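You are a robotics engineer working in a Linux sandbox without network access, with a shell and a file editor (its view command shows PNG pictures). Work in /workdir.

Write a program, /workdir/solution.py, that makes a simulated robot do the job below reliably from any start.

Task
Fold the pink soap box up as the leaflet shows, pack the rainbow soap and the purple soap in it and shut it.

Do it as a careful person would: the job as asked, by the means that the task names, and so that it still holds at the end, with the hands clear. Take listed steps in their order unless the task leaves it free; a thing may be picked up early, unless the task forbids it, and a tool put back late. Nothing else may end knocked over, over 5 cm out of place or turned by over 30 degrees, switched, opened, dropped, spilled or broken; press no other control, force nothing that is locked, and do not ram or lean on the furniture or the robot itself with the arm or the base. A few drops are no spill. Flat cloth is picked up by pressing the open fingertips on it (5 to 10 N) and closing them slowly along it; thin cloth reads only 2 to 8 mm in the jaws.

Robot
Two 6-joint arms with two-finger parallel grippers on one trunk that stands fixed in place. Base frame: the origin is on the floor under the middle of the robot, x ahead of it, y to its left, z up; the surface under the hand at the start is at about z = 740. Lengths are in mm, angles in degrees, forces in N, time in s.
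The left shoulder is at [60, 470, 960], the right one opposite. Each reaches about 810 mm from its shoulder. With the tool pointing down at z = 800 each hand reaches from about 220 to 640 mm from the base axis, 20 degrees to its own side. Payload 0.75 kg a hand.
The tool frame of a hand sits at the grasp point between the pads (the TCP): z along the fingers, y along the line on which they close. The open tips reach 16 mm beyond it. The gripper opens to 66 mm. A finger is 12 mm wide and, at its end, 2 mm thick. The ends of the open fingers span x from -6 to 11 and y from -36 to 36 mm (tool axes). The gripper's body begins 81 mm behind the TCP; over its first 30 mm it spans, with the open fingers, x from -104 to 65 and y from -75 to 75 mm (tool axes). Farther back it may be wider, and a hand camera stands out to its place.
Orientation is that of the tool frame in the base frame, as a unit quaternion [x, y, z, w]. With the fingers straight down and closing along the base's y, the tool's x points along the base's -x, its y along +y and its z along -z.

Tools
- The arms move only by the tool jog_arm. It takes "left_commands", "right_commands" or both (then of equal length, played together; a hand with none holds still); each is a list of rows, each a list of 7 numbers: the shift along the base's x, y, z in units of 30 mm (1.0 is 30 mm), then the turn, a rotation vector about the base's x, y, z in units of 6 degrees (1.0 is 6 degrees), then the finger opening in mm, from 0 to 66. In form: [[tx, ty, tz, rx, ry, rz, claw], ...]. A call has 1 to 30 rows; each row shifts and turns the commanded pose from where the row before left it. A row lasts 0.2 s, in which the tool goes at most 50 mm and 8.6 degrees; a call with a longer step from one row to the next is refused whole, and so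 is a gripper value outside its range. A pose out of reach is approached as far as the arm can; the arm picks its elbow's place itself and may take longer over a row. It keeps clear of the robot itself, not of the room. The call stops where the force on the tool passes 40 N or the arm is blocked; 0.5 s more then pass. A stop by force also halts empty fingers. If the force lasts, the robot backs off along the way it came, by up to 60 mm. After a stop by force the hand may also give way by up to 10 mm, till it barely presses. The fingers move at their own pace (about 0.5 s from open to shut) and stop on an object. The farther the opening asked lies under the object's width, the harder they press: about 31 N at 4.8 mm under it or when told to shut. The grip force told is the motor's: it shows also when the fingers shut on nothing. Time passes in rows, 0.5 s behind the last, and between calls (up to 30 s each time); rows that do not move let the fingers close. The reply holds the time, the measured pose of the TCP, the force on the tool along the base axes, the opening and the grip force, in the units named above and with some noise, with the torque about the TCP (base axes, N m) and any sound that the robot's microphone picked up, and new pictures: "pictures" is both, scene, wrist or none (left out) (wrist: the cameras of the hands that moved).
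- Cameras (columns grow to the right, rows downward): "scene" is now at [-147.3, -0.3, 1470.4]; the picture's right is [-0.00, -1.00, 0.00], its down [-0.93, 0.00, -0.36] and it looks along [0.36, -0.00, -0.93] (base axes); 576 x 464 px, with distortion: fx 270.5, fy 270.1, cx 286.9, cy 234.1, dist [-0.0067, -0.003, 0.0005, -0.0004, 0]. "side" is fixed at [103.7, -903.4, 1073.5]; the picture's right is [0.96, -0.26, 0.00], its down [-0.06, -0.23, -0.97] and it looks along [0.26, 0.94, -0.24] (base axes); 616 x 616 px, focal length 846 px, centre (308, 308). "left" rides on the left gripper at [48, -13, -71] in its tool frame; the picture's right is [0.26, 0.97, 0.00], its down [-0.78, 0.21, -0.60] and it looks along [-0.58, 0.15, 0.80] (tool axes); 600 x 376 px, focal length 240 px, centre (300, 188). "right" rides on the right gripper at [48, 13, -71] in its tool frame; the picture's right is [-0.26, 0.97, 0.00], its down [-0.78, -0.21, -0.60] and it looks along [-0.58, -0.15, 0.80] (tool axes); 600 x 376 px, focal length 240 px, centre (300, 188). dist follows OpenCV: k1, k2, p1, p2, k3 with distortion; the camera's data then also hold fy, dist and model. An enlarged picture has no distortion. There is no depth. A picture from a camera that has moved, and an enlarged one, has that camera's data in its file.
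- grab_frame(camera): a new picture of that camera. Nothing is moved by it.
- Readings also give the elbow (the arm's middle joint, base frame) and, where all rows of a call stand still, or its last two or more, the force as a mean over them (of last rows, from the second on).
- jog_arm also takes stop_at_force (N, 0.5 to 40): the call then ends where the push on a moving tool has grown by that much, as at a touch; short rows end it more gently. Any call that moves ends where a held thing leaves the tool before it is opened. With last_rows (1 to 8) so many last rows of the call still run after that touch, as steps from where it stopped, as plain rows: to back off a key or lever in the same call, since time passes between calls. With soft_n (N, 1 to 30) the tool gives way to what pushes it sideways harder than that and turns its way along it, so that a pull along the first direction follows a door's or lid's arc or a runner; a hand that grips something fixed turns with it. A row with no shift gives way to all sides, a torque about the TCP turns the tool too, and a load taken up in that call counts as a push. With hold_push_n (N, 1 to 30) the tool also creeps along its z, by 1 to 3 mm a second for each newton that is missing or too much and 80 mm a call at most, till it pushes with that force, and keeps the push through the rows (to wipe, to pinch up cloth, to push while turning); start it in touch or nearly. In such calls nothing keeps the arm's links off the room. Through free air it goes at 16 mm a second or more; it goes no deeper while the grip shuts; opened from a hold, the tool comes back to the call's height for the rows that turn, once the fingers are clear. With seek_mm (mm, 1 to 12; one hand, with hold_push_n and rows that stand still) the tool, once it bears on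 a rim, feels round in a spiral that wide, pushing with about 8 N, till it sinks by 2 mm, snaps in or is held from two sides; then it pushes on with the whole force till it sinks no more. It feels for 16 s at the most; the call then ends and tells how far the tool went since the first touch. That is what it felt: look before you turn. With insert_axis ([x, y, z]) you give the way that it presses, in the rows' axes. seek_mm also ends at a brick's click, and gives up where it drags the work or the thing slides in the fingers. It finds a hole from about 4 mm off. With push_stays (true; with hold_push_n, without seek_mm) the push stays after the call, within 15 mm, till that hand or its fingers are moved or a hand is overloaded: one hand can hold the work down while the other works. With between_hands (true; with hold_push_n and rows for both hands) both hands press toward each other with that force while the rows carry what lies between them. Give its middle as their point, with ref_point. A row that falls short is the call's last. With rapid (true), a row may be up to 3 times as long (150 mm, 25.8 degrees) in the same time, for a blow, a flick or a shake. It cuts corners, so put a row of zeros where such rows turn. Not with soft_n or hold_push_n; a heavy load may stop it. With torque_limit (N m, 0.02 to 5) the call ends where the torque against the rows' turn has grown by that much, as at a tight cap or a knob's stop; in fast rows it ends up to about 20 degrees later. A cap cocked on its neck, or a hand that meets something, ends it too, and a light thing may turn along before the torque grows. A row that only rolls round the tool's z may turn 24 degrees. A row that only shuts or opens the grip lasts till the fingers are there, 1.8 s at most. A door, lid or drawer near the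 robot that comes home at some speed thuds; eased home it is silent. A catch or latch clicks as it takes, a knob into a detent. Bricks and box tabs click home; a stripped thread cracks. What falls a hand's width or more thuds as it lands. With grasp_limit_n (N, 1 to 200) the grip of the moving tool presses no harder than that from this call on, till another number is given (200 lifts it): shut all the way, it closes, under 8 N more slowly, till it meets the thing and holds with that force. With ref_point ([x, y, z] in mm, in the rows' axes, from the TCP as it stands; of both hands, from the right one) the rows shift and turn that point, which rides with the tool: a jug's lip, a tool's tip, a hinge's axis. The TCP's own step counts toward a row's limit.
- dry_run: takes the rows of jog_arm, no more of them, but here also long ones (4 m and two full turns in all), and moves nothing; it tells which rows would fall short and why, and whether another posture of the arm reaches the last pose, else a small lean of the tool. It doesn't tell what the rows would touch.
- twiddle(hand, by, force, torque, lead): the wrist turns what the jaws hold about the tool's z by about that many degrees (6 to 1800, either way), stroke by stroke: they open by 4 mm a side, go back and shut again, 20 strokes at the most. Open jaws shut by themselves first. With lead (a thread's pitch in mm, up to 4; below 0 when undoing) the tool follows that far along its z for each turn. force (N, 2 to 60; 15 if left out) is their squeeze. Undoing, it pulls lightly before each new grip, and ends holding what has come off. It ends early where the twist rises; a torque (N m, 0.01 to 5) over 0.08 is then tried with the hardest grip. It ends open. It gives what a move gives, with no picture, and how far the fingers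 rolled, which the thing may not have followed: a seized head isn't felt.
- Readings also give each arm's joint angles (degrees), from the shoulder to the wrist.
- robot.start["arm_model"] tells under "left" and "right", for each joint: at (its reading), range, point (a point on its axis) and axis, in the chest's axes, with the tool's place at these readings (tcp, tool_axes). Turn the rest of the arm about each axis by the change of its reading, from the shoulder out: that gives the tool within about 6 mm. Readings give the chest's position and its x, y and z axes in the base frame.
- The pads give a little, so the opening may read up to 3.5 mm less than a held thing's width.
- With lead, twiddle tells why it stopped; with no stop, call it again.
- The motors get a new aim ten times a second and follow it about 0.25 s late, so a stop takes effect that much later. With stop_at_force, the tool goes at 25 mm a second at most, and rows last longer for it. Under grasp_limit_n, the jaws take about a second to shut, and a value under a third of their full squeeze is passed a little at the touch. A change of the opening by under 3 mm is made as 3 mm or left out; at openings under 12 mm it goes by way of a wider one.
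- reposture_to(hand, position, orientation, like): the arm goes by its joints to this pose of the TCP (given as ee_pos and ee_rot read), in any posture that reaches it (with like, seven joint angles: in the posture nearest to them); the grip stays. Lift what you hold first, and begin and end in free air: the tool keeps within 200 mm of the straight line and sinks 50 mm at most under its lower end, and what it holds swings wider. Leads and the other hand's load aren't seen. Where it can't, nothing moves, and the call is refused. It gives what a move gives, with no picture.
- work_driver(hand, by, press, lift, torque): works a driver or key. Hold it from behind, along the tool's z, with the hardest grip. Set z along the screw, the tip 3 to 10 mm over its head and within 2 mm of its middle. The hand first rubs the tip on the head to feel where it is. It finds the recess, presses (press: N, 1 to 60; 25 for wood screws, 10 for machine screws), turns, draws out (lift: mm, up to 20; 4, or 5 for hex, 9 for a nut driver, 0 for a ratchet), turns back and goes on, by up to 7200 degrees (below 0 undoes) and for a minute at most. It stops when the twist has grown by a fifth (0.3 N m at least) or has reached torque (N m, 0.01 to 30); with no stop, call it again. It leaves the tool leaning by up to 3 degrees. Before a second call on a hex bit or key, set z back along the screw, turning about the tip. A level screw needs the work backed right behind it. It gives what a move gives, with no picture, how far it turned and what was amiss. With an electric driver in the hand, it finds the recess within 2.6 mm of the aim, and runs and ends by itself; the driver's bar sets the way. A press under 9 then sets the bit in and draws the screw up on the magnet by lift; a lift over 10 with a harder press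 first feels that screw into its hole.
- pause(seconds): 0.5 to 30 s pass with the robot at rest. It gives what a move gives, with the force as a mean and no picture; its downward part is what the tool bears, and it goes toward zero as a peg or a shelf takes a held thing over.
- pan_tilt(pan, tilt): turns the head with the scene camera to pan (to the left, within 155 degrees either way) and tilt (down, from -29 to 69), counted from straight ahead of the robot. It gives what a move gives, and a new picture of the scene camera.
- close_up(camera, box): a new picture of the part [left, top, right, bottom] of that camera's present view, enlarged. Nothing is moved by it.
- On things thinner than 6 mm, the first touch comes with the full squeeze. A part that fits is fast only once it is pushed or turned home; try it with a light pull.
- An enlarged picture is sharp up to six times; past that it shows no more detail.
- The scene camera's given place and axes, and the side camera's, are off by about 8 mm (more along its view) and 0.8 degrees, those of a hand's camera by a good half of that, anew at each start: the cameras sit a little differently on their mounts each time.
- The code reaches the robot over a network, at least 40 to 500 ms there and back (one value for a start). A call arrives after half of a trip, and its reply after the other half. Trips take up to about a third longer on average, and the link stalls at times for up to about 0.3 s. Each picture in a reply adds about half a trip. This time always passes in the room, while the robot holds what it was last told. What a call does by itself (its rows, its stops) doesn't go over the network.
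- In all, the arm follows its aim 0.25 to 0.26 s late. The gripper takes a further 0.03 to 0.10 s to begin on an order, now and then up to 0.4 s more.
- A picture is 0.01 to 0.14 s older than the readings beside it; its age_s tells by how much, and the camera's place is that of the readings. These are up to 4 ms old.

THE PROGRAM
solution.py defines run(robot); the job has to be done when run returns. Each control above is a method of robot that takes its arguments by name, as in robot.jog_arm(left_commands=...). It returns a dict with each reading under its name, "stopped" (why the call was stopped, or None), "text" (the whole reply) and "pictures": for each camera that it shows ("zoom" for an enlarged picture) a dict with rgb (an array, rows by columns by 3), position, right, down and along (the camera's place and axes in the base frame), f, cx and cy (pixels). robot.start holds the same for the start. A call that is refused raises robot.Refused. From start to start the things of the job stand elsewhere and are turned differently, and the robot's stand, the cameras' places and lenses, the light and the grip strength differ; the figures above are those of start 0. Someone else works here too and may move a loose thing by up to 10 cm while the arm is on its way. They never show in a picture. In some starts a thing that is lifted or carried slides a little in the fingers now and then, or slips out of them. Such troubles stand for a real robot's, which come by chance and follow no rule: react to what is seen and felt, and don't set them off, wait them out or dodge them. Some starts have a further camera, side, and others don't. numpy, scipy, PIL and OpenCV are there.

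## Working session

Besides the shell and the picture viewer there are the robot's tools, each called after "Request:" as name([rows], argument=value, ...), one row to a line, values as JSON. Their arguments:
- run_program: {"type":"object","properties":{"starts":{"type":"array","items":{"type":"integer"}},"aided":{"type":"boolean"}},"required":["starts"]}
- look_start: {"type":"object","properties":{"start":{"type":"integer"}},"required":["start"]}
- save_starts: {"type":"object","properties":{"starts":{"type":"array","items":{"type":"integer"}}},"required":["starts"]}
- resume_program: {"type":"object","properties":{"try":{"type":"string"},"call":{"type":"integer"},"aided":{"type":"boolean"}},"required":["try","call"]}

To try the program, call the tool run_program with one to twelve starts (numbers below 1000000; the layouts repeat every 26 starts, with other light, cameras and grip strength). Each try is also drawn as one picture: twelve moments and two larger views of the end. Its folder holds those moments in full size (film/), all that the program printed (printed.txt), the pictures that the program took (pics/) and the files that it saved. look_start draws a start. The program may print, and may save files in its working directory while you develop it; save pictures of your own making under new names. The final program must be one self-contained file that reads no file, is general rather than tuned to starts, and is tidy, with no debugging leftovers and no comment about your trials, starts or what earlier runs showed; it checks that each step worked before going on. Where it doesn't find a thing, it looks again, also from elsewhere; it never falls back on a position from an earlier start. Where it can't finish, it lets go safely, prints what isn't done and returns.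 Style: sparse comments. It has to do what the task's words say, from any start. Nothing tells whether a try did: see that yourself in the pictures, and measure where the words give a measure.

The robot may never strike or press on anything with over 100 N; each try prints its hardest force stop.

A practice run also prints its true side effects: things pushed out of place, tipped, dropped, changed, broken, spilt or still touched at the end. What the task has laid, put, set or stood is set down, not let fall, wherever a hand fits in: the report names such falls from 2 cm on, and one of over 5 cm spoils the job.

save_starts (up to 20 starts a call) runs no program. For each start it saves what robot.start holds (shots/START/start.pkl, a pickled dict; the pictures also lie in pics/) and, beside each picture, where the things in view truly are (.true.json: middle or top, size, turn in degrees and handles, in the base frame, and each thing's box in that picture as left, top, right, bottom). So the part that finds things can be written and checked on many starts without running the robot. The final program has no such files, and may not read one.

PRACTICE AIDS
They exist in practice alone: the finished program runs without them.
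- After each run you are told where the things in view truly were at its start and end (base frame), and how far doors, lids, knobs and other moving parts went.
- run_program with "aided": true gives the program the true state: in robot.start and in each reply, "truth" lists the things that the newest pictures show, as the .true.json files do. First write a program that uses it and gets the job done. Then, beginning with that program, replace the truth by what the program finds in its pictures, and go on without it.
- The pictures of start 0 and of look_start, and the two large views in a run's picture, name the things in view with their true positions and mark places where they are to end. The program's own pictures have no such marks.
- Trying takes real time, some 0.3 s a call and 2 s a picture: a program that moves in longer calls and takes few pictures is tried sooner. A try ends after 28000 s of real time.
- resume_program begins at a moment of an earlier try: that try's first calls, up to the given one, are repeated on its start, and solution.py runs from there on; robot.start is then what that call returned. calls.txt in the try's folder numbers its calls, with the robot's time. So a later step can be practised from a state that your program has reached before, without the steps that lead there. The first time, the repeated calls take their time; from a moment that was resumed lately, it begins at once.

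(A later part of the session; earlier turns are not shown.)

```bash
cd /workdir; cat src/b_vision.py src/c_calib.py
```

```text
class View:
    def __init__(self, picture):
        self.rgb, self.f = picture["rgb"], picture["f"]
        self.centre = vec(picture["cx"], picture["cy"]) - 0.5
        axes = np.stack([picture["right"], picture["down"], picture["along"]], 1)
        self.pose = Pose(picture["position"], Rotation.from_matrix(axes).as_matrix())
        smooth = cv2.GaussianBlur(self.rgb.astype(np.float32), (0, 0), 0.7)
        self.light = smooth.mean(2)
        self.red = smooth[..., 0] + smooth[..., 2] - 2 * smooth[..., 1]
        r, g, b = np.moveaxis(np.log(cv2.blur(smooth, (3, 3)) + 8), 2, 0)
        self.magenta, self.warm = r + b - 2 * g, r - b
        self.pink = (self.magenta > 0.15) & (self.warm > 0.05) & (self.light > 40)

    def pixels(self, local):
        return self.centre + self.f * local[..., :2] / np.maximum(local[..., 2:], 1)

    def project(self, points):
        return self.pixels(self.pose.inv()(points))

    def on_level(self, uv, z):
        ray = self.pose.R @ np.r_[(uv - self.centre) / self.f, 1]
        return self.pose.p + ray * (z - self.pose.p[2]) / ray[2]


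def sample(image, uv):
    uv = uv.astype(np.float32)
    return cv2.remap(image.astype(np.float32), uv[..., 0], uv[..., 1], cv2.INTER_LINEAR, borderValue=np.nan)


def finger_corners(view, light, mount):
    """The two end corners of each open finger, from a picture with a light ground behind them."""
    found = []
    for y in (-33, 33):
        uv = view.pixels(mount.inv()(TIP + [[5, y, 0], [-5, y, 0], [0, y, -16]]))
        u, v = uv[:2].mean(0).astype(int) - 50
        patch = cv2.resize(light[v:v + 100, u:u + 100], None, fx=4, fy=4, interpolation=cv2.INTER_CUBIC)
        dark, bright = np.percentile(patch, [5, 65])
        _, labels, stats, _ = cv2.connectedComponentsWithStats((patch < dark + 0.45 * (bright - dark)).astype(np.uint8))
        points = (np.argwhere(labels == 1 + stats[1:, 4].argmax())[:, ::-1] + 0.5) / 4 - 0.5 + (u, v)
        along = unit(uv[0] - uv[1])
        out = vec(along[1], -along[0])
        out *= np.sign(out @ (uv[0] - uv[2]))
        for direction in (out + 0.9 * along, out - 0.3 * along):
            reach = points @ direction
            found.append(points[reach > reach.max() - 0.25].mean(0))
    return np.array(found)


# The blank in its own frame: x along the box, y toward the lid, origin under the middle of the floor.
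CARD = 2.9
RIM = [(65.8, 208.1), (77.3, 180.5), (82.6, 180.5), (82.6, 173.5), (110.4, 163.1), (110.4, 124.6), (103.2, 110.4),
       (95.3, 100), (83.1, 93.6), (82.6, 87.6), (86.5, 87.6), (90.1, 92.3), (111, 92.3), (120.9, 73), (120.9, 48.2),
       (122.7, 48.2), (122.7, -48.2), (120.9, -48.2), (120.9, -73.3), (111, -93), (90.1, -93), (87, -88), (84, -88),
       (81.1, -127.8), (65.1, -127.8), (63.3, -130.4), (31.9, -130.4), (30.2, -127.8)]
OUTLINE = np.array(RIM + [(-x, y) for x, y in RIM[::-1]])


def mirrored(*half):
    return list(half) + [(-x, y) for x, y in half[::-1]]


class Panel:
    def __init__(self, parent, crease, outward, corners):
        self.parent, self.crease, self.out = parent, vec(*crease, CARD / 2), vec(*outward, 0)
        self.corners = np.array(corners, float)
        self.axis = cross(self.out, UP)
        self.length = ((self.corners - crease) @ outward).max()


PANELS = {
    "floor": Panel(None, (0, 0), (0, 1), mirrored((86.5, 51.5), (86.5, -51.5))),
    "front wall": Panel("floor", (0, -51.5), (0, -1), mirrored((87, -51.5), (87, -88))),
    "wall top": Panel("front wall", (0, -88), (0, -1), mirrored((84, -88), (84, -94.5))),
    "inner wall": Panel("wall top", (0, -94.5), (0, -1), mirrored((83.5, -94.5), (81.1, -127.8))),
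    "back wall": Panel("floor", (0, 51.5), (0, 1), mirrored((86.5, 87.6), (86.5, 51.5))),
    "lid": Panel("back wall", (0, 87.6), (0, 1), mirrored((82.5, 180.5), (82.5, 87.6))),
    "lid flap": Panel("lid", (0, 180.5), (0, 1), mirrored((65.8, 208.1), (77.3, 180.5))),
}
for hand, s in (("left", -1), ("right", 1)):
    flip = vec(s, 1)
    PANELS[f"{hand} side"] = Panel("floor", (86.5 * s, 0), (s, 0),
                                   flip * [(86.5, 48.2), (122.7, 48.2), (122.7, -48.2), (86.5, -48.2)])
    PANELS[f"{hand} lid wing"] = Panel("lid", (82.3 * s, 140), (s, 0), flip * [
        (82.3, 173.5), (110.4, 163.1), (110.4, 124.6), (103.2, 110.4), (95.3, 100), (82.3, 93.6)])
    for end, t in (("front", -1), ("back", 1)):
        PANELS[f"{hand} {end} ear"] = Panel(f"{hand} side", (105 * s, 48.2 * t), (0, t), vec(s, t) * [
            (90.1, 48.2), (90.1, 92.6), (111, 92.6), (120.9, 73), (120.9, 48.2)])


def panel_frames(pose, angles):
    """For each panel, the pose that takes its place in the flat blank to where it is now."""
    frames = {"floor": pose}
    for name, panel in PANELS.items():
        if panel.parent:
            frames[name] = frames[panel.parent] * Pose((0, 0, 0)).swung(panel.crease, panel.axis, angles.get(name, 0))
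    return frames


def edge_samples(polygon, step=3.0, z=CARD):
    """Points along a clockwise polygon, with the edge's direction and its outward normal."""
    rows = []
    for a, b in zip(polygon, np.roll(polygon, -1, 0)):
        length, (dx, dy) = np.linalg.norm(b - a), unit(b - a)
        if length > 8:
            rows += [(*(a + t * vec(dx, dy)), z, dx, dy, 0, -dy, dx, 0) for t in np.arange(2, length - 2, step)]
    return np.array(rows).reshape(-1, 3, 3)


def top_view(view, image, z, cell):
    x, y = np.meshgrid(np.arange(0, 800, cell), np.arange(-600, 600, cell), indexing="ij")
    return sample(image, view.project(np.stack([x, y, np.full_like(x, z)], -1)))


def find_blank(view, cell=3.0):
    """Rough pose of the flat blank by matching its outline; dark parts may hide it."""
    bright = np.percentile(view.light, 75)
    score = np.where(view.pink, 1.0, np.where(view.light < 0.5 * bright, 0.0, -1.0))
    top = np.nan_to_num(top_view(view, score, TABLE + CARD, cell))
    half = int(235 / cell)
    top = np.pad(top, half)
    best = (0.0, None)
    for yaw in range(-180, 180, 3):
        shape = np.zeros((2 * half + 1, 2 * half + 1), np.float32)
        corners = OUTLINE @ turn(UP, yaw)[:2, :2].T / cell + half
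        cv2.fillPoly(shape, [np.round(corners[:, ::-1] * 16).astype(np.int32)], 1, shift=4)
        margin = cv2.dilate(shape, np.ones((9, 9))) - shape
        match = cv2.matchTemplate(top, shape - margin, cv2.TM_CCORR) / shape.sum()
        i, j = np.unravel_index(match.argmax(), match.shape)
        if match[i, j] > best[0]:
            best = (match[i, j], flat_pose(i * cell, j * cell - 600, yaw))
    return best


def match_edges(view, placed, samples, reach):
    """Where the card ends, searched across each edge. Placed is the model's pose in the camera frame."""
    local = placed(samples[:, 0])
    uv = view.pixels(local)
    tangent = view.pixels(local + 0.1 * samples[:, 1] @ placed.R.T) - uv
    normal = np.c_[-tangent[:, 1], tangent[:, 0]] / (np.linalg.norm(tangent, axis=1)[:, None] + 1e-9)
    normal *= np.sign(((view.pixels(local + 0.1 * samples[:, 2] @ placed.R.T) - uv) * normal).sum(1))[:, None]
    steps = np.arange(-reach - 6, reach + 6.1, 0.5)
    line = uv[:, None] + normal[:, None] * steps[:, None]
    red, light, pink = (sample(image, line) for image in (view.red, view.light, view.pink))
    bright = light[:, 10:-14] - light[:, 14:-10]
    drop = red[:, 10:-14] - red[:, 14:-10] + 0.3 * np.maximum(bright, 0)
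    clean = (pink[:, 6:-18] > 0.5) & (pink[:, 24:] < 0.5) & (light[:, 24:] > 0.45 * light[:, 6:-18])
    drop = np.where(clean & np.isfinite(drop), drop, 0)
    i, j = np.arange(len(uv)), drop.argmax(1).clip(1, drop.shape[1] - 2)
    before, peak, after = drop[i, j - 1], drop[i, j], drop[i, j + 1]
    shift = steps[12:-12][j] + 0.5 * np.clip((after - before) / (2 * (2 * peak - before - after) + 1e-6), -0.5, 0.5)
    return uv + normal * shift[:, None], normal, (peak > 8) & (local[:, 2] > 20)


def fit_edges(view, guess, samples, spread, reaches=(30, 20, 12, 8, 5, 3, 3)):
    """Refines a world pose. Gives it, the number of edge points that agree, and their information."""
    pose, prior = guess, np.diag(1 / np.r_[spread[:3], np.radians(spread[3:])] ** 2)
    to_camera = view.pose.inv()
    for reach in reaches:
        seen, normal, valid = match_edges(view, to_camera * pose, samples, reach)
        if valid.sum() < 15:
            return guess, 0, np.zeros((6, 6))
        seen, normal = seen[valid], normal[valid]
        for _ in range(4):
            world = pose(samples[valid, 0])
            local = to_camera(world)
            error = ((view.pixels(local) - seen) * normal).sum(1)
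            slope = view.f / local[:, 2:] * np.c_[normal, -(normal * local[:, :2]).sum(1) / local[:, 2]] @ view.pose.R.T
            J = np.c_[slope, np.cross(world - pose.p, slope)]
            weight = 1 / (1 + (error / max(0.6, reach / 5)) ** 2) / max(1, reach / 4) ** 2
            information = J.T @ (J * weight[:, None])
            pose = pose.step(-np.linalg.solve(information + prior, J.T @ (weight * error) + prior @ guess.to(pose)))
    return pose, int((np.abs(error) < 1).sum()), information


def camera_mount(arm, view):
    return arm.fk(arm.q)[0].inv() * view.pose


def reachable(arm, pose):
    q, miss = arm.ik(pose * Pose(-TIP), arm.goal)
    return miss < 1 and q[2] > 0.3 and abs(q[4]) > 0.3


def viewpoint(arm, point, R, distance):
    """A pose from which the hand's camera sees the point clear of the fingers."""
    pose = Pose(point - R @ (vec(45, 0, -87) + distance * unit((-0.35, 0, 1))), R)
    pose.p[2] = max(pose.p[2], TABLE + 90)
    pose.p[0] = np.clip(pose.p[0], 270, 450)
    for _ in range(25):
        if reachable(arm, pose):
            return pose
        pose = pose.shifted(0, 10 * arm.sign, 0)
    return None


def calibrate(rig, blank):
    """Fits joint zeros and camera mounts of both arms to pictures of the blank. Gives the blank's pose."""
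    samples, shots, fingers = edge_samples(OUTLINE), [], []
    for arm in rig.arms:
        s, views = arm.sign, []
        for heading, lean, roll in ((50, 5, 0), (90, 35, 0), (90, 40, 80), (100, 20, 30), (10, 30, 0),
                                    (10, 35, -70), (50, 40, -80), (60, 10, 50)):
            pose = viewpoint(arm, blank((0, 20, 0)), aim(-s * heading, lean, -s * roll), 230)
            if pose is None:
                continue
            rig.move(arm, pose, speed=35, claw=66, free=True)
            view = rig.grab(arm.name)
            views.append(view)
            found, count, information = fit_edges(view, blank, samples, vec(20, 20, 10, 4, 4, 5),
                                                  (45, 30, 20, 12, 8, 5, 3, 3))
            if count > 90:
                spread = np.linalg.inv(information + 1e-4 * np.eye(6)) * 0.4 ** 2
                spread += np.diag(np.r_[[0.7] * 3, np.radians([0.15] * 3)] ** 2)
                shots.append((arm, arm.q, arm.side, camera_mount(arm, view), view.pose.inv() * found,
                              np.linalg.cholesky(np.linalg.inv(spread)).T))
        mount = camera_mount(arm, view)
        fingers.append((view, mount, finger_corners(view, np.percentile([v.light for v in views], 80, axis=0), mount)))
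        rig.move(arm, rest_pose(arm), speed=40, free=True)
    corners = TIP + [[x, y, 0] for y in (-33, 33) for x in (5, -5)]

    def unpack(x):
        cals = [Arm.CAL_MEAN + Arm.CAL_SD * part for part in np.split(x[3:], 2)]
        return flat_pose(blank.p[0] + x[0], blank.p[1] + x[1], blank.yaw + x[2] / 3), dict(zip(rig.arms, cals))

    def errors(x):
        pose, cals = unpack(x)
        parts = [weight @ pose.to(arm.camera(mount, q, side, cals[arm]) * seen)
                 for arm, q, side, mount, seen, weight in shots]
        for cal, (view, mount, seen) in zip(cals.values(), fingers):
            camera = mount.step(np.r_[cal[14:17], np.radians(cal[17:])])
            parts.append((view.pixels(camera.inv()(corners)) - seen).ravel() / 0.5)
        return np.concatenate(parts + [x[3:]])

    fit = least_squares(errors, np.zeros(3 + 2 * len(Arm.CAL_SD)), loss="soft_l1", f_scale=2.5)
    pose, cals = unpack(fit.x)
    for arm in rig.arms:
        arm.cal = cals[arm]
    LOG("calib", len(shots), fit.cost, pose.p, pose.yaw, [a.cal for a in rig.arms], fit.fun[6 * len(shots):][:16])  #DEV
    return pose


def rest_pose(arm):
    return Pose([300, 330 * arm.sign, 940], aim(-30 * arm.sign, 10))


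def look(rig, arm):
    """A picture from the hand's camera, placed by the calibrated arm."""
    view = rig.grab(arm.name)
    view.pose = arm.camera(camera_mount(arm, view))
    return view


def placed(point, R, on_tool=(0, 0, 0)):
    """The hand's pose that puts a point of the tool, counted from the finger ends, at a place."""
    return Pose(point - R @ np.array(on_tool, float), R)
```

```bash
cd /workdir; cat src/e_job.py; cat dev/harness.py dev/build.py dev/last.sh dev/pinch.py
```

```text
def heading_of(direction):
    return np.degrees(np.arctan2(direction[1], direction[0]))


def inside(points, polygon):
    contour = np.asarray(polygon, np.float32)[:, :2].copy()
    return np.array([cv2.pointPolygonTest(contour, (float(x), float(y)), True) for x, y in np.asarray(points)[:, :2]])


class Crease:
    """Where to put one finger's end to fold a panel up from a flat one. Places are (outward, up) from the crease."""

    def __init__(self, box, name, along, lean, roll, opening, length=None):
        panel = PANELS[name]
        self.out, self.lean, self.opening = box.R @ panel.out, lean, opening
        self.origin = box((panel.crease + along * np.abs(panel.axis)) * (1, 1, 0))
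        self.length = length or panel.length
        self.R = aim(heading_of(-self.out), lean, roll)
        self.finger = vec(0, np.sign(self.R[:, 1] @ self.out) * opening / 2, 0)

    def vector(self, u, z):
        return u * self.out + z * UP

    def pose(self, u, z, lean=None):
        R = self.R if lean is None else turn(cross(UP, self.out), lean - self.lean) @ self.R
        return placed(self.origin + self.vector(u, z), R, self.finger)

    def place(self, arm):
        d = arm.pose(self.finger) - self.origin
        return vec(d @ self.out, d[2])

    def touching(self, angle, z):
        """How far out the finger's end is, at height z, when the finger bears on the panel's outside."""
        half, s, c = CARD / 2, sind(angle), cosd(angle)
        on_edge = self.length * c + half * s - (half + self.length * s - half * c - z) * np.tan(np.radians(self.lean + 4.5))
        return max(on_edge, ((z - half) * c + half) / s)


class Job:
    def __init__(self, rig):
        self.rig, self.left, self.right = rig, rig.left, rig.right
        self.angles = {}

    def relocate(self, arm):
        flat = [name for name, frame in panel_frames(Pose((0, 0, 0)), self.angles).items() if frame.R[2, 2] > 0.999]
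        samples = edge_samples(OUTLINE)
        samples = samples[np.max([inside(samples[:, 0], PANELS[name].corners) for name in flat], 0) > -1]
        pose, count, _ = fit_edges(look(self.rig, arm), self.box, samples, vec(15, 15, 1.5, 0.4, 0.4, 5))
        self.box = flat_pose(*pose.p[:2], pose.yaw)
        LOG("box", arm.name, self.box.p, self.box.yaw, count)  #DEV

    def drag(self, poses):
        """Both hands press on the flat blank, far apart, and slide it through the poses."""
        rig, middle = self.rig, poses[len(poses) // 2]
        spots = np.array([(x, y, CARD) for x in range(-110, 111, 5) for y in range(-115, 200, 5)])
        spots = spots[inside(spots, OUTLINE) > 12]
        offset = middle(spots) - middle((0, 30, 0))
        paths = []
        for arm in rig.arms:
            spot = spots[np.argmax(np.minimum(arm.sign * offset[:, 1], 115) - 2 * np.abs(offset[:, 0]))]
            R = aim(-90 * arm.sign, 22)
            paths.append([Pose(pose(spot) + (0, 0, 2), R) for pose in [self.box, *poses]])
        lifted = lambda index, z: [[path[index].shifted(0, 0, z)] for path in paths]
        rig.move_both(*lifted(0, 25), speed=35, claw=0, free=True)
        rig.move_both(*lifted(0, 0), speed=6)
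        rig.move_both(*lifted(0, 0), load=-8 * UP)
        rig.move_both(*[path[1:] for path in paths], speed=10)
        rig.move_both(*lifted(-1, 60), speed=15, load=np.zeros(3))
        self.box = poses[-1]

    def other(self, arm):
        return self.right if arm is self.left else self.left

    def hold(self, arm, point, R, force=26):
        pose = Pose(self.box(point) + 5 * abs(R[2, 0]) * UP, R)
        self.rig.travel(arm, pose.shifted(0, 0, 70), pose.shifted(0, 0, 15), claw=0)
        self.rig.send({arm: arm.rows([pose], 4) + arm.stay(4, load=-force * UP)})

    def let_go(self, arm, rise=70):
        pose = arm.target
        self.rig.send({arm: arm.stay(3, load=np.zeros(3)) + arm.rows([pose.shifted(0, 0, 8), pose.shifted(0, 0, rise)], 20)})

    def pry(self, arm, crease, push, radius, angle):
        """Lifts a flat panel by friction on its cut edge and keeps it up until the crease has taken a set."""
        rig, holder, length, low = self.rig, self.other(arm), crease.length, 2 * sind(crease.lean)
        down, height = holder.load, radius * sind(angle)
        rig.move(arm, crease.pose(length + 5, 9), speed=12, claw=crease.opening, free=True)
        rig.move(arm, crease.pose(length + 3.5, low), speed=3, load=-4 * UP)
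        rows = arm.rows([crease.pose(length, low)], 1.5, load=crease.vector(-4, -4))
        rows += arm.stay(4, load=crease.vector(-push, -3))
        rig.send({arm: rows, holder: holder.stay(len(rows), load=down + crease.vector(0.5 * push, 0))})
        LOG("in", crease.place(arm), arm.force)  #DEV
        for z in np.arange(0.25, 1.8, 0.15) * height:
            a = np.degrees(np.arcsin(min(z, crease.place(arm)[1] + 5, height) / radius))
            force = crease.vector(-push * cosd(a) - 3 * sind(a), 3 * cosd(a) - push * sind(a))
            rig.move(arm, crease.pose(length - radius * (1 - cosd(a)), low + z), load=force)
            LOG("  up", z, crease.place(arm), arm.force)  #DEV
            if crease.place(arm)[1] > 0.92 * height:
                break
        TRUTH("pry", arm.name)  #DEV
        rig.robot.pause(seconds=2)
        TRUTH("held", arm.name)  #DEV
        rows = arm.rows([crease.pose(length + 2, 0.6 * height)], 3, load=np.zeros(3))
        rig.send({arm: rows + arm.rows([crease.pose(length + 9, 8)], 6), holder: holder.stay(3, load=down)})

    def overfold(self, arm, crease, angle, force, seconds):
        """Gets under a panel that stands a little open, and folds it far over for a while."""
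        rig, length, radius = self.rig, crease.length, 0.67 * crease.length
        rig.move(arm, crease.pose(length + 6, 8), crease.pose(length + 4, 0), speed=6, load=-2 * UP)
        rows = []
        for a in np.r_[12:90:7, 90:angle:8, angle]:
            z = np.clip(length * sind(a) - 5 - 0.1 * a, 0, radius) if a < 90 else CARD / 2 * (1 - cosd(a)) + radius * sind(a)
            load = crease.vector(-force * sind(max(a, 90)), force * cosd(max(a, 90)))
            rows += arm.rows([crease.pose(crease.touching(a, z), z)], 6, load=load)
        rig.send({arm: rows})
        LOG("over", crease.place(arm), (crease.touching(a, z), z), arm.force); TRUTH("over", arm.name)  #DEV
        rig.robot.pause(seconds=seconds)
        TRUTH("held", arm.name)  #DEV
        rig.move(arm, crease.pose(-0.3 * length, length), crease.pose(0, length + 25), speed=10, load=np.zeros(3))

    def on_panel(self, name, grip, **angles):
        """The hand's pose for a grip that is given in the flat blank, with some creases at other angles."""
        return panel_frames(self.box, {**self.angles, **{k.replace("_", " "): v for k, v in angles.items()}})[name] * grip

    def fold_ear(self, arm, hand, end, top=146, seconds=7):
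        """Takes the ear by its faces and turns it about its crease, which also keeps the side upright."""
        rig, name, side = self.rig, f"{hand} {end} ear", f"{hand} side"
        up, out = PANELS[side].out, PANELS[name].out
        grip = Pose(PANELS[name].crease + 33 * out + 2.5 * up, turn(cross(out, up), 15) @ np.c_[-out, cross(up, out), -up])
        at = lambda angle, rise=0: self.on_panel(name, grip.shifted(rise * up), **{name: angle, side: 83})
        rig.travel(arm, at(0, 45), at(0, 25), claw=26)
        rig.send({arm: arm.rows([at(0)], 6) + arm.stay(4, claw=0)})
        LOG("grip", arm.width, arm.force); TRUTH("gripped", arm.name)  #DEV
        rig.move(arm, *[at(angle) for angle in np.linspace(0, top, 12)[1:]], speed=9)
        LOG("turned", arm.width, arm.force); TRUTH("turned", arm.name)  #DEV
        rig.robot.pause(seconds=seconds)
        rows = arm.rows([at(angle) for angle in np.linspace(top, 90, 5)[1:]], 9) + arm.stay(2, claw=20)
        rig.send({arm: rows + arm.rows([at(90, 45)], 12)})
        self.angles[name] = 86

    def wall_grip(self, name, along, depth=14):
        panel = PANELS[name]
        point = panel.crease + along * np.abs(panel.axis) + (panel.length - depth) * panel.out
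        return [Pose(point, np.c_[k * panel.axis, k * UP, -panel.out]) for k in (1, -1)]

    def carry(self, arm, name, goal):
        """Slides the box to a pose by one of its walls."""
        rig, start = self.rig, self.box
        boxes = [start.step(start.to(goal) * k) for k in np.linspace(0, 1, 7)]
        paths = [[panel_frames(box, self.angles)[name] * grip for box in boxes] for grip in self.wall_grip(name, 0)]
        roll = lambda path: max(9 if q is None else abs(q[5]) for q in map(arm.solve, path))
        path = min(paths, key=roll)
        rig.travel(arm, path[0].shifted(0, 0, 50), path[0] * Pose((0, 0, -24)), claw=26)
        rig.send({arm: arm.rows([path[0]], 6) + arm.stay(4, claw=0)})
        rig.move(arm, *path[1:], speed=10)
        rig.send({arm: arm.stay(2, claw=26) + arm.rows([path[-1] * Pose((0, 0, -60))], 15)})
        self.box = goal

    def straddle(self, crease, outer, inner):
        """The hand's pose and opening that put its two finger ends at two places."""
        du, dz = np.subtract(outer, inner)
        R = turn(cross(UP, crease.out), np.degrees(np.arctan2(-dz, du)) - crease.lean) @ crease.R
        return Pose(crease.origin + crease.vector(*np.add(outer, inner) / 2), R), float(np.hypot(du, dz))


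import pickle, base64, traceback
np.set_printoptions(precision=1, suppress=True, linewidth=200)
_LOG = []
class Proxy:
    def __init__(s, robot, n):
        s._r, s.n, s.start, s.Refused, s.truth, s.t = robot, n, robot.start, robot.Refused, {}, 0
        s.note(robot.start)
    def note(s, r):
        t = r.get('truth'); t = t['things'] if isinstance(t, dict) else t
        s.t = r.get('t', s.t)
        if t and r.get('pictures'): s.truth = {x['name'].replace('pink soap box ', ''): x for x in t}
    def __getattr__(s, name):
        def call(**k):
            s.n += 1
            r = getattr(s._r, name)(**k); s.note(r); s.last = r
            if name == 'jog_arm' and any(w in r['text'] for w in ('short', 'itself', 'reach', 'clear')): LOG('TEXT', r['text'][:330])
            return r
        return call
PX = None
def fmt(a):
    if isinstance(a, (float, np.floating)): return f'{a:.1f}'
    if isinstance(a, (list, tuple)): return '[' + ' '.join(map(fmt, a)) + ']'
    if isinstance(a, dict): return '{' + ' '.join(f'{k}:{fmt(v)}' for k, v in a.items()) + '}'
    return str(a)
def LOG(*a):
    with open('log.txt', 'a') as f: f.write(f'#{PX.n} ' + ' '.join(map(fmt, a)) + '\n')
def short(n): return ''.join(w[0] for w in n.split()).upper() if n not in ('lid',) else 'LID'
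def TRUTH(tag='', cam=None):
    if cam: PX.grab_frame(camera=cam)
    T = PX.truth; b = T.get('pink soap box')
    LOG(tag, 'T', {short(n): x['now'] for n, x in T.items() if abs(x.get('now', 0) - SEEN.get(n, 0)) > 0.9}, b and [*b['centre'], b['yaw'], b['tilt']])
    SEEN.update({n: x['now'] for n, x in T.items() if abs(x.get('now', 0) - SEEN.get(n, 0)) > 0.9})
SEEN = {}
def ZOOM(cam, P, half):
    c = CAMS[cam]; v = View(c); u = v.project(np.array(P, float)); r = v.f * half / v.pose.inv()(P)[2]
    H, W = c['rgb'].shape[:2]; a = H / W; u = np.clip(u, [r, r * a], [W - r, H - r * a])
    return PX.close_up(camera=cam, box=[float(u[0] - r), float(u[1] - r * a), float(u[0] + r), float(u[1] + r * a)])
CAMS = {}
def enc(o):
    if isinstance(o, Pose): return ('Pose', o.p, o.R)
    if isinstance(o, Arm): return ('Arm', o.name)
    if isinstance(o, dict): return {k: enc(v) for k, v in o.items()}
    if isinstance(o, list): return [enc(v) for v in o]
    return o
def dec(o, rig=None):
    if isinstance(o, tuple) and o and isinstance(o[0], str) and o[0] == 'Pose': return Pose(o[1], o[2])
    if isinstance(o, tuple) and o and isinstance(o[0], str) and o[0] == 'Arm': return getattr(rig, o[1])
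    if isinstance(o, dict): return {k: dec(v, rig) for k, v in o.items()}
    if isinstance(o, list): return [dec(v, rig) for v in o]
    return o
def CHECK(name, job):
    rig = job.rig
    cams = {k: {**v, 'rgb': v['rgb'].shape} for k, v in CAMS.items()}
    pickle.dump((PX.n, [enc(a.__dict__) for a in rig.arms], enc({k: v for k, v in job.__dict__.items() if k != 'rig'}), cams), open(f'ck_{name}.pkl', 'wb'))
    LOG('checkpoint', name, 't', PX.t)
def run(robot):
    global PX
    if RESUME:
        n, arms, state, cams = pickle.loads(base64.b64decode(RESUME))
        PX = Proxy(robot, n); rig = Rig.__new__(Rig); rig.robot = PX
        rig.left, rig.right = rig.arms = [Arm.__new__(Arm), Arm.__new__(Arm)]
        for a, d in zip(rig.arms, arms): a.strain = np.zeros(6); a.__dict__.update(dec(d))
        CAMS.update({k: {**v, 'rgb': np.zeros(v['rgb'], np.uint8)} for k, v in cams.items()})
        job = Job(rig); job.__dict__.update(dec(state, rig))
    else:
        PX = Proxy(robot, 0); job = Job(Rig(PX)); CAMS.update({k: v for k, v in robot.start['pictures'].items() if k in ('side', 'scene')})
    try:
        experiment(job)
    except Exception:
        LOG(traceback.format_exc()[-900:]); print('EXC')
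def ang(n, cam='left'):
    if cam: PX.grab_frame(camera=cam)
    return PX.truth.get(n, {}).get('now', -99)
def TIPZOOM(arm, finger, half=45):
    mount = Pose([48, -13 * arm.sign, -71], np.array([[.26 * arm.sign, .97, 0], [-.78, .21 * arm.sign, -.6], [-.58, .15 * arm.sign, .8]]).T)
    l = mount.inv()(TIP + finger); u = vec(300, 188) + 240 * l[:2] / l[2]
    return PX.close_up(camera=arm.name, box=[float(u[0] - half), float(u[1] - half * .63), float(u[0] + half), float(u[1] + half * .63)])
import sys,glob,base64,pickle,os
src=''.join(open(f).read() for f in sorted(glob.glob('/workdir/src/*.py')))
if 'class Job' not in src: src+='\n\nclass Job:\n    def __init__(s,rig): s.rig=rig\n'
ck=open(sys.argv[2],'rb').read() if len(sys.argv)>2 else b''
open('/workdir/solution.py','w').write(src+open('/workdir/dev/harness.py').read()+open(sys.argv[1]).read()+f'\nRESUME={base64.b64encode(ck)!r}\n')
compile(open('/workdir/solution.py').read(),'s','exec')
if ck: print('resume call',pickle.loads(ck)[0])
d=$(ls -d /workdir/runs/* | tail -1); echo $d; cat $d/log.txt
def pinch(job,arm,c,steps,speed=3,squeeze=0,limit=200,truth=True):
    rows=[]
    for a,b in zip(steps,steps[1:]):
        a,b=np.array(a,float),np.array(b,float)
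        for k in np.linspace(0,1,int(np.abs(a-b)[:4].max()/speed)+2)[1:]:
            s=a+k*(b-a);p,w=job.straddle(c,s[:2],s[2:4])
            rows+=arm.rows([p],10,claw=np.clip(w-squeeze,0,66),load=c.vector(*s[4:]))
    try:job.rig.send({arm:rows},grasp_limit_n=limit)
    except Slipped:pass
    h=vec(0,arm.width/2,0)*np.sign(c.finger[1]);f=lambda p:vec((p-c.origin)@c.out,p[2]-740)
    LOG(vec(*steps[-1]),'O',f(arm.pose(h)),'I',f(arm.pose(-h)),'F',vec(arm.force@c.out,arm.force[2]),PX.last[f'{arm.name}_grip_force'])
    if truth:TRUTH('',arm.name)
def truthbox(job,cam):
    TRUTH('',cam);b=PX.truth['pink soap box'];job.box=flat_pose(b['centre'][0]+2.5,b['centre'][1]-(2 if cam=='left' else 4),b['yaw'])
```

```bash
cd /workdir; for f in dev/x10.py dev/x12.py dev/x14.py dev/x15.py dev/geo.py; do echo "## $f"; cat $f; done; ls runs | tail -5; cat runs/041*/log.txt | head -60
```

```text
## dev/x10.py
def experiment(job):
    rig=job.rig;L,R=rig.arms;TRUTH('','left')
    c=Crease(job.box,'front wall',0,12,90,30,76.3)
    def go(o,i):
        p,w=job.straddle(c,o,i);rig.servo(R,p,12,w,2,3)
        h=vec(0,R.width/2,0)*np.sign(c.finger[1])
        f=lambda p:vec((p-c.origin)@c.out,p[2]-740)
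        LOG(o,i,'O',f(R.pose(h)),'I',f(R.pose(-h)),R.width,rig.servoed);TRUTH('','right')
        assert ang('front wall',None)<97
    p,w=job.straddle(c,(60,62),(32,80));rig.move(R,p,claw=w)
    for o,i in(((57,36),(29,56)),((42,36),(14,56)),((28,33),(0,55)),((16,29),(-12,51)),((7,24),(-21,44)),((5,22),(-23,37)),((3,20),(-23,30)),((2,17),(-21,23)),((2,12),(-20,16)),((2,9),(-19,11))):
        go(o,i)
    CHECK('wedged',job)
    for k,(mid,lam) in enumerate(((-7,0),(-6,7),(-5,14),(-4,7),(-3.5,0),(-3.5,10),(-3.5,0))):
        p,w=job.straddle(c,(mid+5*cosd(lam),9.5-5*sind(lam)),(mid-5*cosd(lam),9.5+5*sind(lam)))
        with suppress(Slipped):rig.send({R:R.rows([p],3,claw=0,load=np.zeros(3))+R.stay(2)})
        r=PX.last;LOG(lam,R.width,r['right_grip_force'],[l for l in r['text'].split('\n') if 'sound' in l or 'click' in l],[k for k in r if 'sound' in k]);TRUTH('pinched','right')
    ZOOM('side',c.origin,90)
    rig.send({R:R.stay(3,claw=30)+R.rows([p.shifted(0,0,60)],15)});TRUTH('rest','right')
    ZOOM('side',c.origin,90)
    CHECK('rolled',job)
## dev/x12.py
def pinch(job,arm,c,steps,speed=4):
    rows=[]
    for a,b in zip(steps,steps[1:]):
        a,b=np.array(a,float),np.array(b,float)
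        for k in np.linspace(0,1,int(np.abs(a-b)[:4].max()/speed)+2)[1:]:
            s=a+k*(b-a);p,w=job.straddle(c,s[:2],s[2:4])
            rows+=arm.rows([p],10,claw=min(w,66),load=c.vector(*s[4:]))
    with suppress(Slipped):job.rig.send({arm:rows})
    h=vec(0,arm.width/2,0)*np.sign(c.finger[1]);f=lambda p:vec((p-c.origin)@c.out,p[2]-740)
    LOG(steps[-1],'O',f(arm.pose(h)),'I',f(arm.pose(-h)),arm.force);TRUTH('',arm.name)
def experiment(job):
    rig=job.rig;L,R=rig.arms;TRUTH('','left')
    c=Crease(job.box,'lid flap',-20,12,-90,40)
    S=[0,(38,3,-18,28,0,0),(14,3,-42,28,-3,0),(14,7,-42,18,-8,-1),(15,12,-40,8,-8,-5),(13,14,-38,3,-8,-14),(6,18,-38,3,-6,-18),(1.5,20,-38,3,-6,-18),(-8,19,-38,3,-5,-20),(-16,12,-38,3,-2,-22),(-19,7,-38,3,0,-24)]
    S[0]=(*c.place(L),*(c.place(L)+(-39,8)),0,0)
    for k in range(len(S)-1):
        pinch(job,L,c,S[k:k+2])
        if k in(1,4,7,9):ZOOM('side',c.origin,90)
    PX.pause(seconds=7);TRUTH('held','left')
    rig.move(L,L.target.shifted(0,0,15),L.target.shifted(0,0,80),load=np.zeros(3),speed=10,claw=40);TRUTH('rest','left')
    ZOOM('side',c.origin,90)
    CHECK('flap',job)
## dev/x14.py
def truthbox(job,cam):
    TRUTH('',cam);b=PX.truth['pink soap box'];job.box=flat_pose(b['centre'][0]+2.5,b['centre'][1]-(2 if cam=='left' else 4),b['yaw'])
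def experiment(job):
    rig=job.rig;L,R=rig.arms;truthbox(job,'left')
    rig.move(L,L.target.shifted(0,60,30));job.let_go(R);rig.move(R,R.target.shifted(0,-120,20))
    job.carry(L,'left side',flat_pose(275,55,-90))
    for arm,s in((L,-1),(R,1)):
        h=job.other(arm);truthbox(job,h.name)
        job.hold(h,(-s*28,135,CARD),aim(-90*h.sign,30))
        C=lambda w=40:Crease(job.box,f"{arm.name} lid wing",4,12,90*s,w)
        rig.travel(arm,C().pose(45,60),claw=40);truthbox(job,arm.name);LOG('g',arm.gravity(arm.solve(C().pose(28,0))))
        job.pry(arm,C(),15,28,45);TRUTH('rest',arm.name)
        arm.claw=22;job.overfold(arm,C(22),168,4,4);TRUTH('rest',arm.name)
        assert ang(f'{arm.name} lid wing',None)>80
        rig.move(arm,arm.target.shifted(0,60*arm.sign,40));job.let_go(h);rig.move(h,h.target.shifted(0,100*h.sign,20))
        CHECK(arm.name+'wing',job)
    ZOOM('side',job.box((0,80,20)),160)
## dev/x15.py
def pinch(job,arm,c,steps,speed=3,squeeze=0,limit=200,truth=True):
    rows=[]
    for a,b in zip(steps,steps[1:]):
        a,b=np.array(a,float),np.array(b,float)
        for k in np.linspace(0,1,int(np.abs(a-b)[:4].max()/speed)+2)[1:]:
            s=a+k*(b-a);p,w=job.straddle(c,s[:2],s[2:4])
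            rows+=arm.rows([p],10,claw=np.clip(w-squeeze,0,66),load=c.vector(*s[4:]))
    try:job.rig.send({arm:rows},grasp_limit_n=limit)
    except Slipped:pass
    h=vec(0,arm.width/2,0)*np.sign(c.finger[1]);f=lambda p:vec((p-c.origin)@c.out,p[2]-740)
    LOG(vec(*steps[-1]),'O',f(arm.pose(h)),'I',f(arm.pose(-h)),'F',vec(arm.force@c.out,arm.force[2]),PX.last[f'{arm.name}_grip_force'])
    if truth:TRUTH('',arm.name)
def truthbox(job,cam):
    TRUTH('',cam);b=PX.truth['pink soap box'];job.box=flat_pose(b['centre'][0]+2.5,b['centre'][1]-(2 if cam=='left' else 4),b['yaw'])
def seat(job,arm,c,u,D):
    rig=job.rig;P=lambda u,z,lean:c.pose(u,z,lean)
    rig.move(arm,P(u+8,22,8),speed=12,claw=66,load=np.zeros(3),free=True)
    rig.send({arm:arm.rows([P(u+8,0.5,8)],5,load=-1*UP)+arm.rows([P(u-4,0.5,8)],3)+arm.rows([P(u-4,0,2.5)],1.5,load=-4*UP)+arm.stay(4,load=-D*UP)})
    c.origin=c.origin+(c.place(arm)[0]-u)*c.out
def onehand(job,arm,name,along,roll,top,D=20,H=13,ff=5):
    rig=job.rig;c=Crease(job.box,name,along,4,roll,66);Lg=c.length
    rig.travel(arm,c.pose(Lg+8,70),claw=66)
    go=lambda a,b,**k:pinch(job,arm,c,[a,b],**k)
    seat(job,arm,c,Lg,D);TRUTH('seat',arm.name);i=Lg-66;last=(Lg,0,i,3,0,-D)
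    for a in(0,10,30,55):
        s=(Lg*cosd(a),Lg*sind(a),i,3,-ff,-D);go(last,s,squeeze=5,limit=H,speed=2,truth=a in(10,55));last=s
    c.origin=c.origin+(c.place(arm)[0]+(arm.width-66)/2*.93-last[0])*c.out
    PX.pause(seconds=2)
    s=(Lg,Lg*.7,i,3,0,-D/2);go(last,s,truth=False);last=s
    rig.move(arm,arm.target.shifted(0,0,8),load=np.zeros(3),speed=3)
    u=Lg*cosd(24)+.6-(Lg*sind(24))*.12;seat(job,arm,c,u,D);TRUTH('seat',arm.name);i=u-66;last=(u,0,i,3,0,-D)
    r=17
    for a in(24,36,52,70,90,105):
        z=min(Lg*(sind(a)-sind(24))*1.15,r);d=Lg*sind(a)-z;u=Lg*cosd(a)+1.5*sind(a)+d*np.tan(np.arctan2(z-3,Lg*cosd(a)-i)-.08)
        s=(u,z,i,3,-ff,-D);go(last,s,squeeze=3,limit=H+3);last=s
    for a in np.linspace(105,top,5)[1:]:
        s=(r*cosd(a)+1.5*sind(a),r*sind(a)+3*(1-cosd(a))/2,i,3,-ff*sind(a),-D);go(last,s,squeeze=2);last=s
    PX.pause(seconds=4);TRUTH('held',arm.name)
    rig.move(arm,arm.target.shifted(0,0,15),arm.target.shifted(0,0,80),load=np.zeros(3),speed=10,claw=40);TRUTH('rest',arm.name)
    assert ang(name,None)>70
def experiment(job):
    rig=job.rig;L,R=rig.arms
    job.let_go(L);rig.move(L,L.target.shifted(40,100,20));rig.move(R,R.target.shifted(0,-100,20));truthbox(job,'left')
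    onehand(job,L,'left lid wing',4,-90,170);truthbox(job,'left')
    onehand(job,L,'right lid wing',4,90,170);truthbox(job,'left')
    CHECK('wings',job)
## dev/geo.py
import glob,pickle
exec(''.join(open(f).read() for f in sorted(glob.glob('/workdir/src/*.py'))))
from scipy.spatial import ConvexHull
import itertools
np.set_printoptions(precision=1,suppress=True,linewidth=200)
class Hull:
    def __init__(s,V):
        V=np.array(V,float);h=ConvexHull(V);s.E=h.equations;P=[]
        for a,b in {tuple(sorted(e)) for t in h.simplices for e in itertools.combinations(t,2)}:
            P.append(np.linspace(V[a],V[b],int(np.linalg.norm(V[a]-V[b])/4)+2))
        s.P=np.concatenate(P)
def box(x,y,h):return [(a,b,-c) for a in x for b in y for c in h]
_c={}
def gripper(name,w):
    k=(name,round(w))
    if k not in _c:
        g={};cy=-13 if name=='left' else 13
        for s in(1,-1):
            g[f'f{s}']=Hull(box((-5,5),(s*w/2,s*(w/2+2)),(0,))+box((-30,28),(s*(w/2+4.5),s*(w/2+27)),(57,))+box((-24,24),(s*(w/2+4.5),s*(w/2+27)),(85,)))
        g['rail']=Hull(box((-22,22),(-77,77),(85,105))+box((-42,28),(-77,77),(107,115)))
        g['cam']=Hull(box((30,62),(cy-13,cy+13),(84,112)))
        g['brk']=Hull(box((-113,),(-25,25),(103,))+box((-126,),(-25,25),(127,))+box((-76,-40),(-25,25),(152,))+box((-40,),(-25,25),(125,)))
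        g['wrist']=Hull(box((-48,30),(-28,28),(115,235)))
        _c[k]=g
    return _c[k]
def dist(h1,p1,h2,p2):
    t=p2.inv()*p1
    a=(t(h1.P)@h2.E[:,:3].T+h2.E[:,3]).max(1).min();b=(t.inv()(h2.P)@h1.E[:,:3].T+h1.E[:,3]).max(1).min()
    return min(a,b)
PH={n:Hull([(x,y,z) for x,y in p.corners for z in(0,CARD)]) for n,p in PANELS.items()}
PLAT=Hull([(x,y,z) for x in(0,170) for y in(-300,500) for z in(700,830)])
LEAF=Hull([(540,-200,740),(540,400,740),(540+130,-200,990),(540+130,400,990),(750,-200,740),(750,400,740)])
I=Pose((0,0,0))
def hand_hand(a,pa,wa,b,pb,wb):
    return min((round(dist(h,pa,g,pb)),n,m) for n,h in gripper(a,wa).items() for m,g in gripper(b,wb).items())
def hand_room(a,pa,wa):
    return min((round(dist(h,pa,g,I)),n,m) for n,h in gripper(a,wa).items() for m,g in(('plat',PLAT),('leaf',LEAF)))
def hand_table(a,pa,wa):
    return min((round(pa(h.P)[:,2].min()-740),n) for n,h in gripper(a,wa).items() if n[0]!='f')
def hand_box(a,pa,wa,B,ang,skip=()):
    F=panel_frames(B,ang)
    return min((round(dist(h,pa,PH[m],F[m]),1),n,m) for n,h in gripper(a,wa).items() for m in PANELS if m not in skip and (F[m].R[2,2]<.99 or F[m].p[2]>741 or n[0]!='f'))
class FakeRobot:
    def __init__(s,n=9):s.start=pickle.load(open(f'/workdir/shots/{n}/start.pkl','rb'))
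RIG=Rig(FakeRobot());L,R=RIG.arms
def joints(arm,pose):
    q=arm.ik(rest_pose(arm)*Pose(-TIP),arm.q)[0];a=rest_pose(arm);d=a.to(pose)
    for k in range(1,11):q,m=arm.ik(a.step(d*k/10)*Pose(-TIP),q)
    return np.degrees(q).round(),round(m,1)
039_start9
040_start9
041_start9
042_start9
043_start9
#296  T {LF:99.6 RBE:85.8 WT:79.7 RS:87.9 LID:5.1 IW:99.0 RFE:89.4 FW:89.2 BW:3.7 LBE:85.8 LS:87.9} [343.0 52.0 741.0 -24.0 0]
#299 [ 34.1   0.  -29.9   4.    0.   -3. ] O [33.9 -0.2] I [-30.    3.6] F [0.9 2.2] 0.1
#300 [ 34.1   0.  -29.9   3.5   0.  -20. ] O [33.7 -1.9] I [-29.6   1.4] F [ 0.3 15.6] 0.1
#301  T {} [344.0 53.0 752.0 -24.0 8]
#302 [ 28.1   0.  -29.9   3.   -4.  -20. ] O [29.2 -1.7] I [-23.9   0.4] F [16.6 23.2] 9.1
#303  T {} [342.0 54.0 752.0 -23.0 8]
#304 [ 28.1   0.  -29.9   3.   -4.  -20. ] O [28.9 -1.7] I [-24.1   0.4] F [16.7 22.7] 8.3
#305  T {} [343.0 54.0 752.0 -23.0 8]
#306 [ 27.8   3.9 -29.9   3.   -4.  -20. ] O [28.   1.8] I [-24.8   0.7] F [17.6 22.2] 8.6
#307  T {LLW:7.8} [343.0 54.0 752.0 -23.0 8]
#308 [ 27.    7.7 -29.9   3.   -4.  -20. ] O [27.1  5.3] I [-25.2   0.7] F [17.2 20.4] 8.9
#309  T {LLW:15.0} [344.0 54.0 752.0 -23.0 8]
#310 [ 25.3  12.3 -29.9   3.   -4.  -20. ] O [24.9  9.4] I [-26.2   0.7] F [16.2 21.1] 11.3
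#311  T {LLW:24.1} [345.0 53.0 752.0 -23.0 8]
#312 [ 22.1  17.3 -29.9   3.   -4.  -20. ] O [21.1 14.1] I [-27.3   0.9] F [17.5 22.7] 11.3
#313  T {LLW:35.6} [345.0 52.0 752.0 -23.0 8]
#314 [ 18.1  21.5 -29.9   3.   -4.  -20. ] O [15.9 17.6] I [-27.8   1. ] F [18.3 22.5] 9.6
#315  T {LLW:44.5} [347.0 51.0 752.0 -23.0 9]
#317 [ 34.1  19.7 -29.9   3.    0.  -10. ] O [31.9 17.5] I [-31.9   1.2] F [-8.7  0.4] 0.1
#318  T {LLW:20.5} [352.0 49.0 752.0 -23.0 9]
#319 [ 34.1   2.  -29.9   3.    0.  -10. ] O [36.9  0.3] I [-29.    0.9] F [-6.  -0.2] 0.1
#320  T {} [352.0 49.0 752.0 -23.0 9]
#321 [ 26.4   2.  -31.9   3.   -2.  -12. ] O [27.2  0.6] I [-27.8   0.7] F [12.4 14. ] 0.1
#322  T {} [353.0 48.0 753.0 -23.0 9]
#323 [ 24.7   6.8 -33.    3.   -2.  -12. ] O [25.3  4.7] I [-29.5   0.8] F [11.4 11.9] 0.0
#324  T {} [355.0 47.0 753.0 -23.0 9]
#325 [ 21.1  12.3 -34.3   3.   -2.  -12. ] O [20.1  9.6] I [-30.   1.] F [12.6 11.3] 0.0
#326  T {} [355.0 47.0 753.0 -23.0 9]
#327 [ 13.9  17.1 -36.1   3.   -2.  -12. ] O [12.  13.7] I [-32.9   0.9] F [11.7 10.2] 0.1
#328  T {} [358.0 45.0 753.0 -23.0 9]
#329 [  4.8  18.8 -37.9   3.   -2.  -12. ] O [ 3.6 15.5] I [-36.   1.] F [13.1 11.6] 0.0
#330  T {} [360.0 43.0 753.0 -24.0 9]
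#331 [ -6.7  19.5 -41.9   3.   -1.  -14. ] O [-5.8 16.9] I [-39.3   1. ] F [15.  15.7] 0.0
#332  T {} [363.0 42.0 753.0 -24.0 9]
#333 [-13.7  14.9 -41.9   3.   -1.  -14. ] O [-14.   12.2] I [-40.6   1.1] F [-2.6  6.6] 0.0
#334  T {} [364.0 42.0 753.0 -24.0 9]
#335 [-18.4   6.9 -41.9   3.   -1.  -14. ] O [-15.9   5.1] I [-39.9   1. ] F [-2.4  4.7] 0.1
#336  T {} [364.0 42.0 753.0 -24.0 9]
#338 held T {} [364.0 42.0 753.0 -24.0 9]
#340 rest T {LLW:17.2} [366.0 40.0 741.0 -23.0 0]
#340 checkpoint wing1 t 516.4
```

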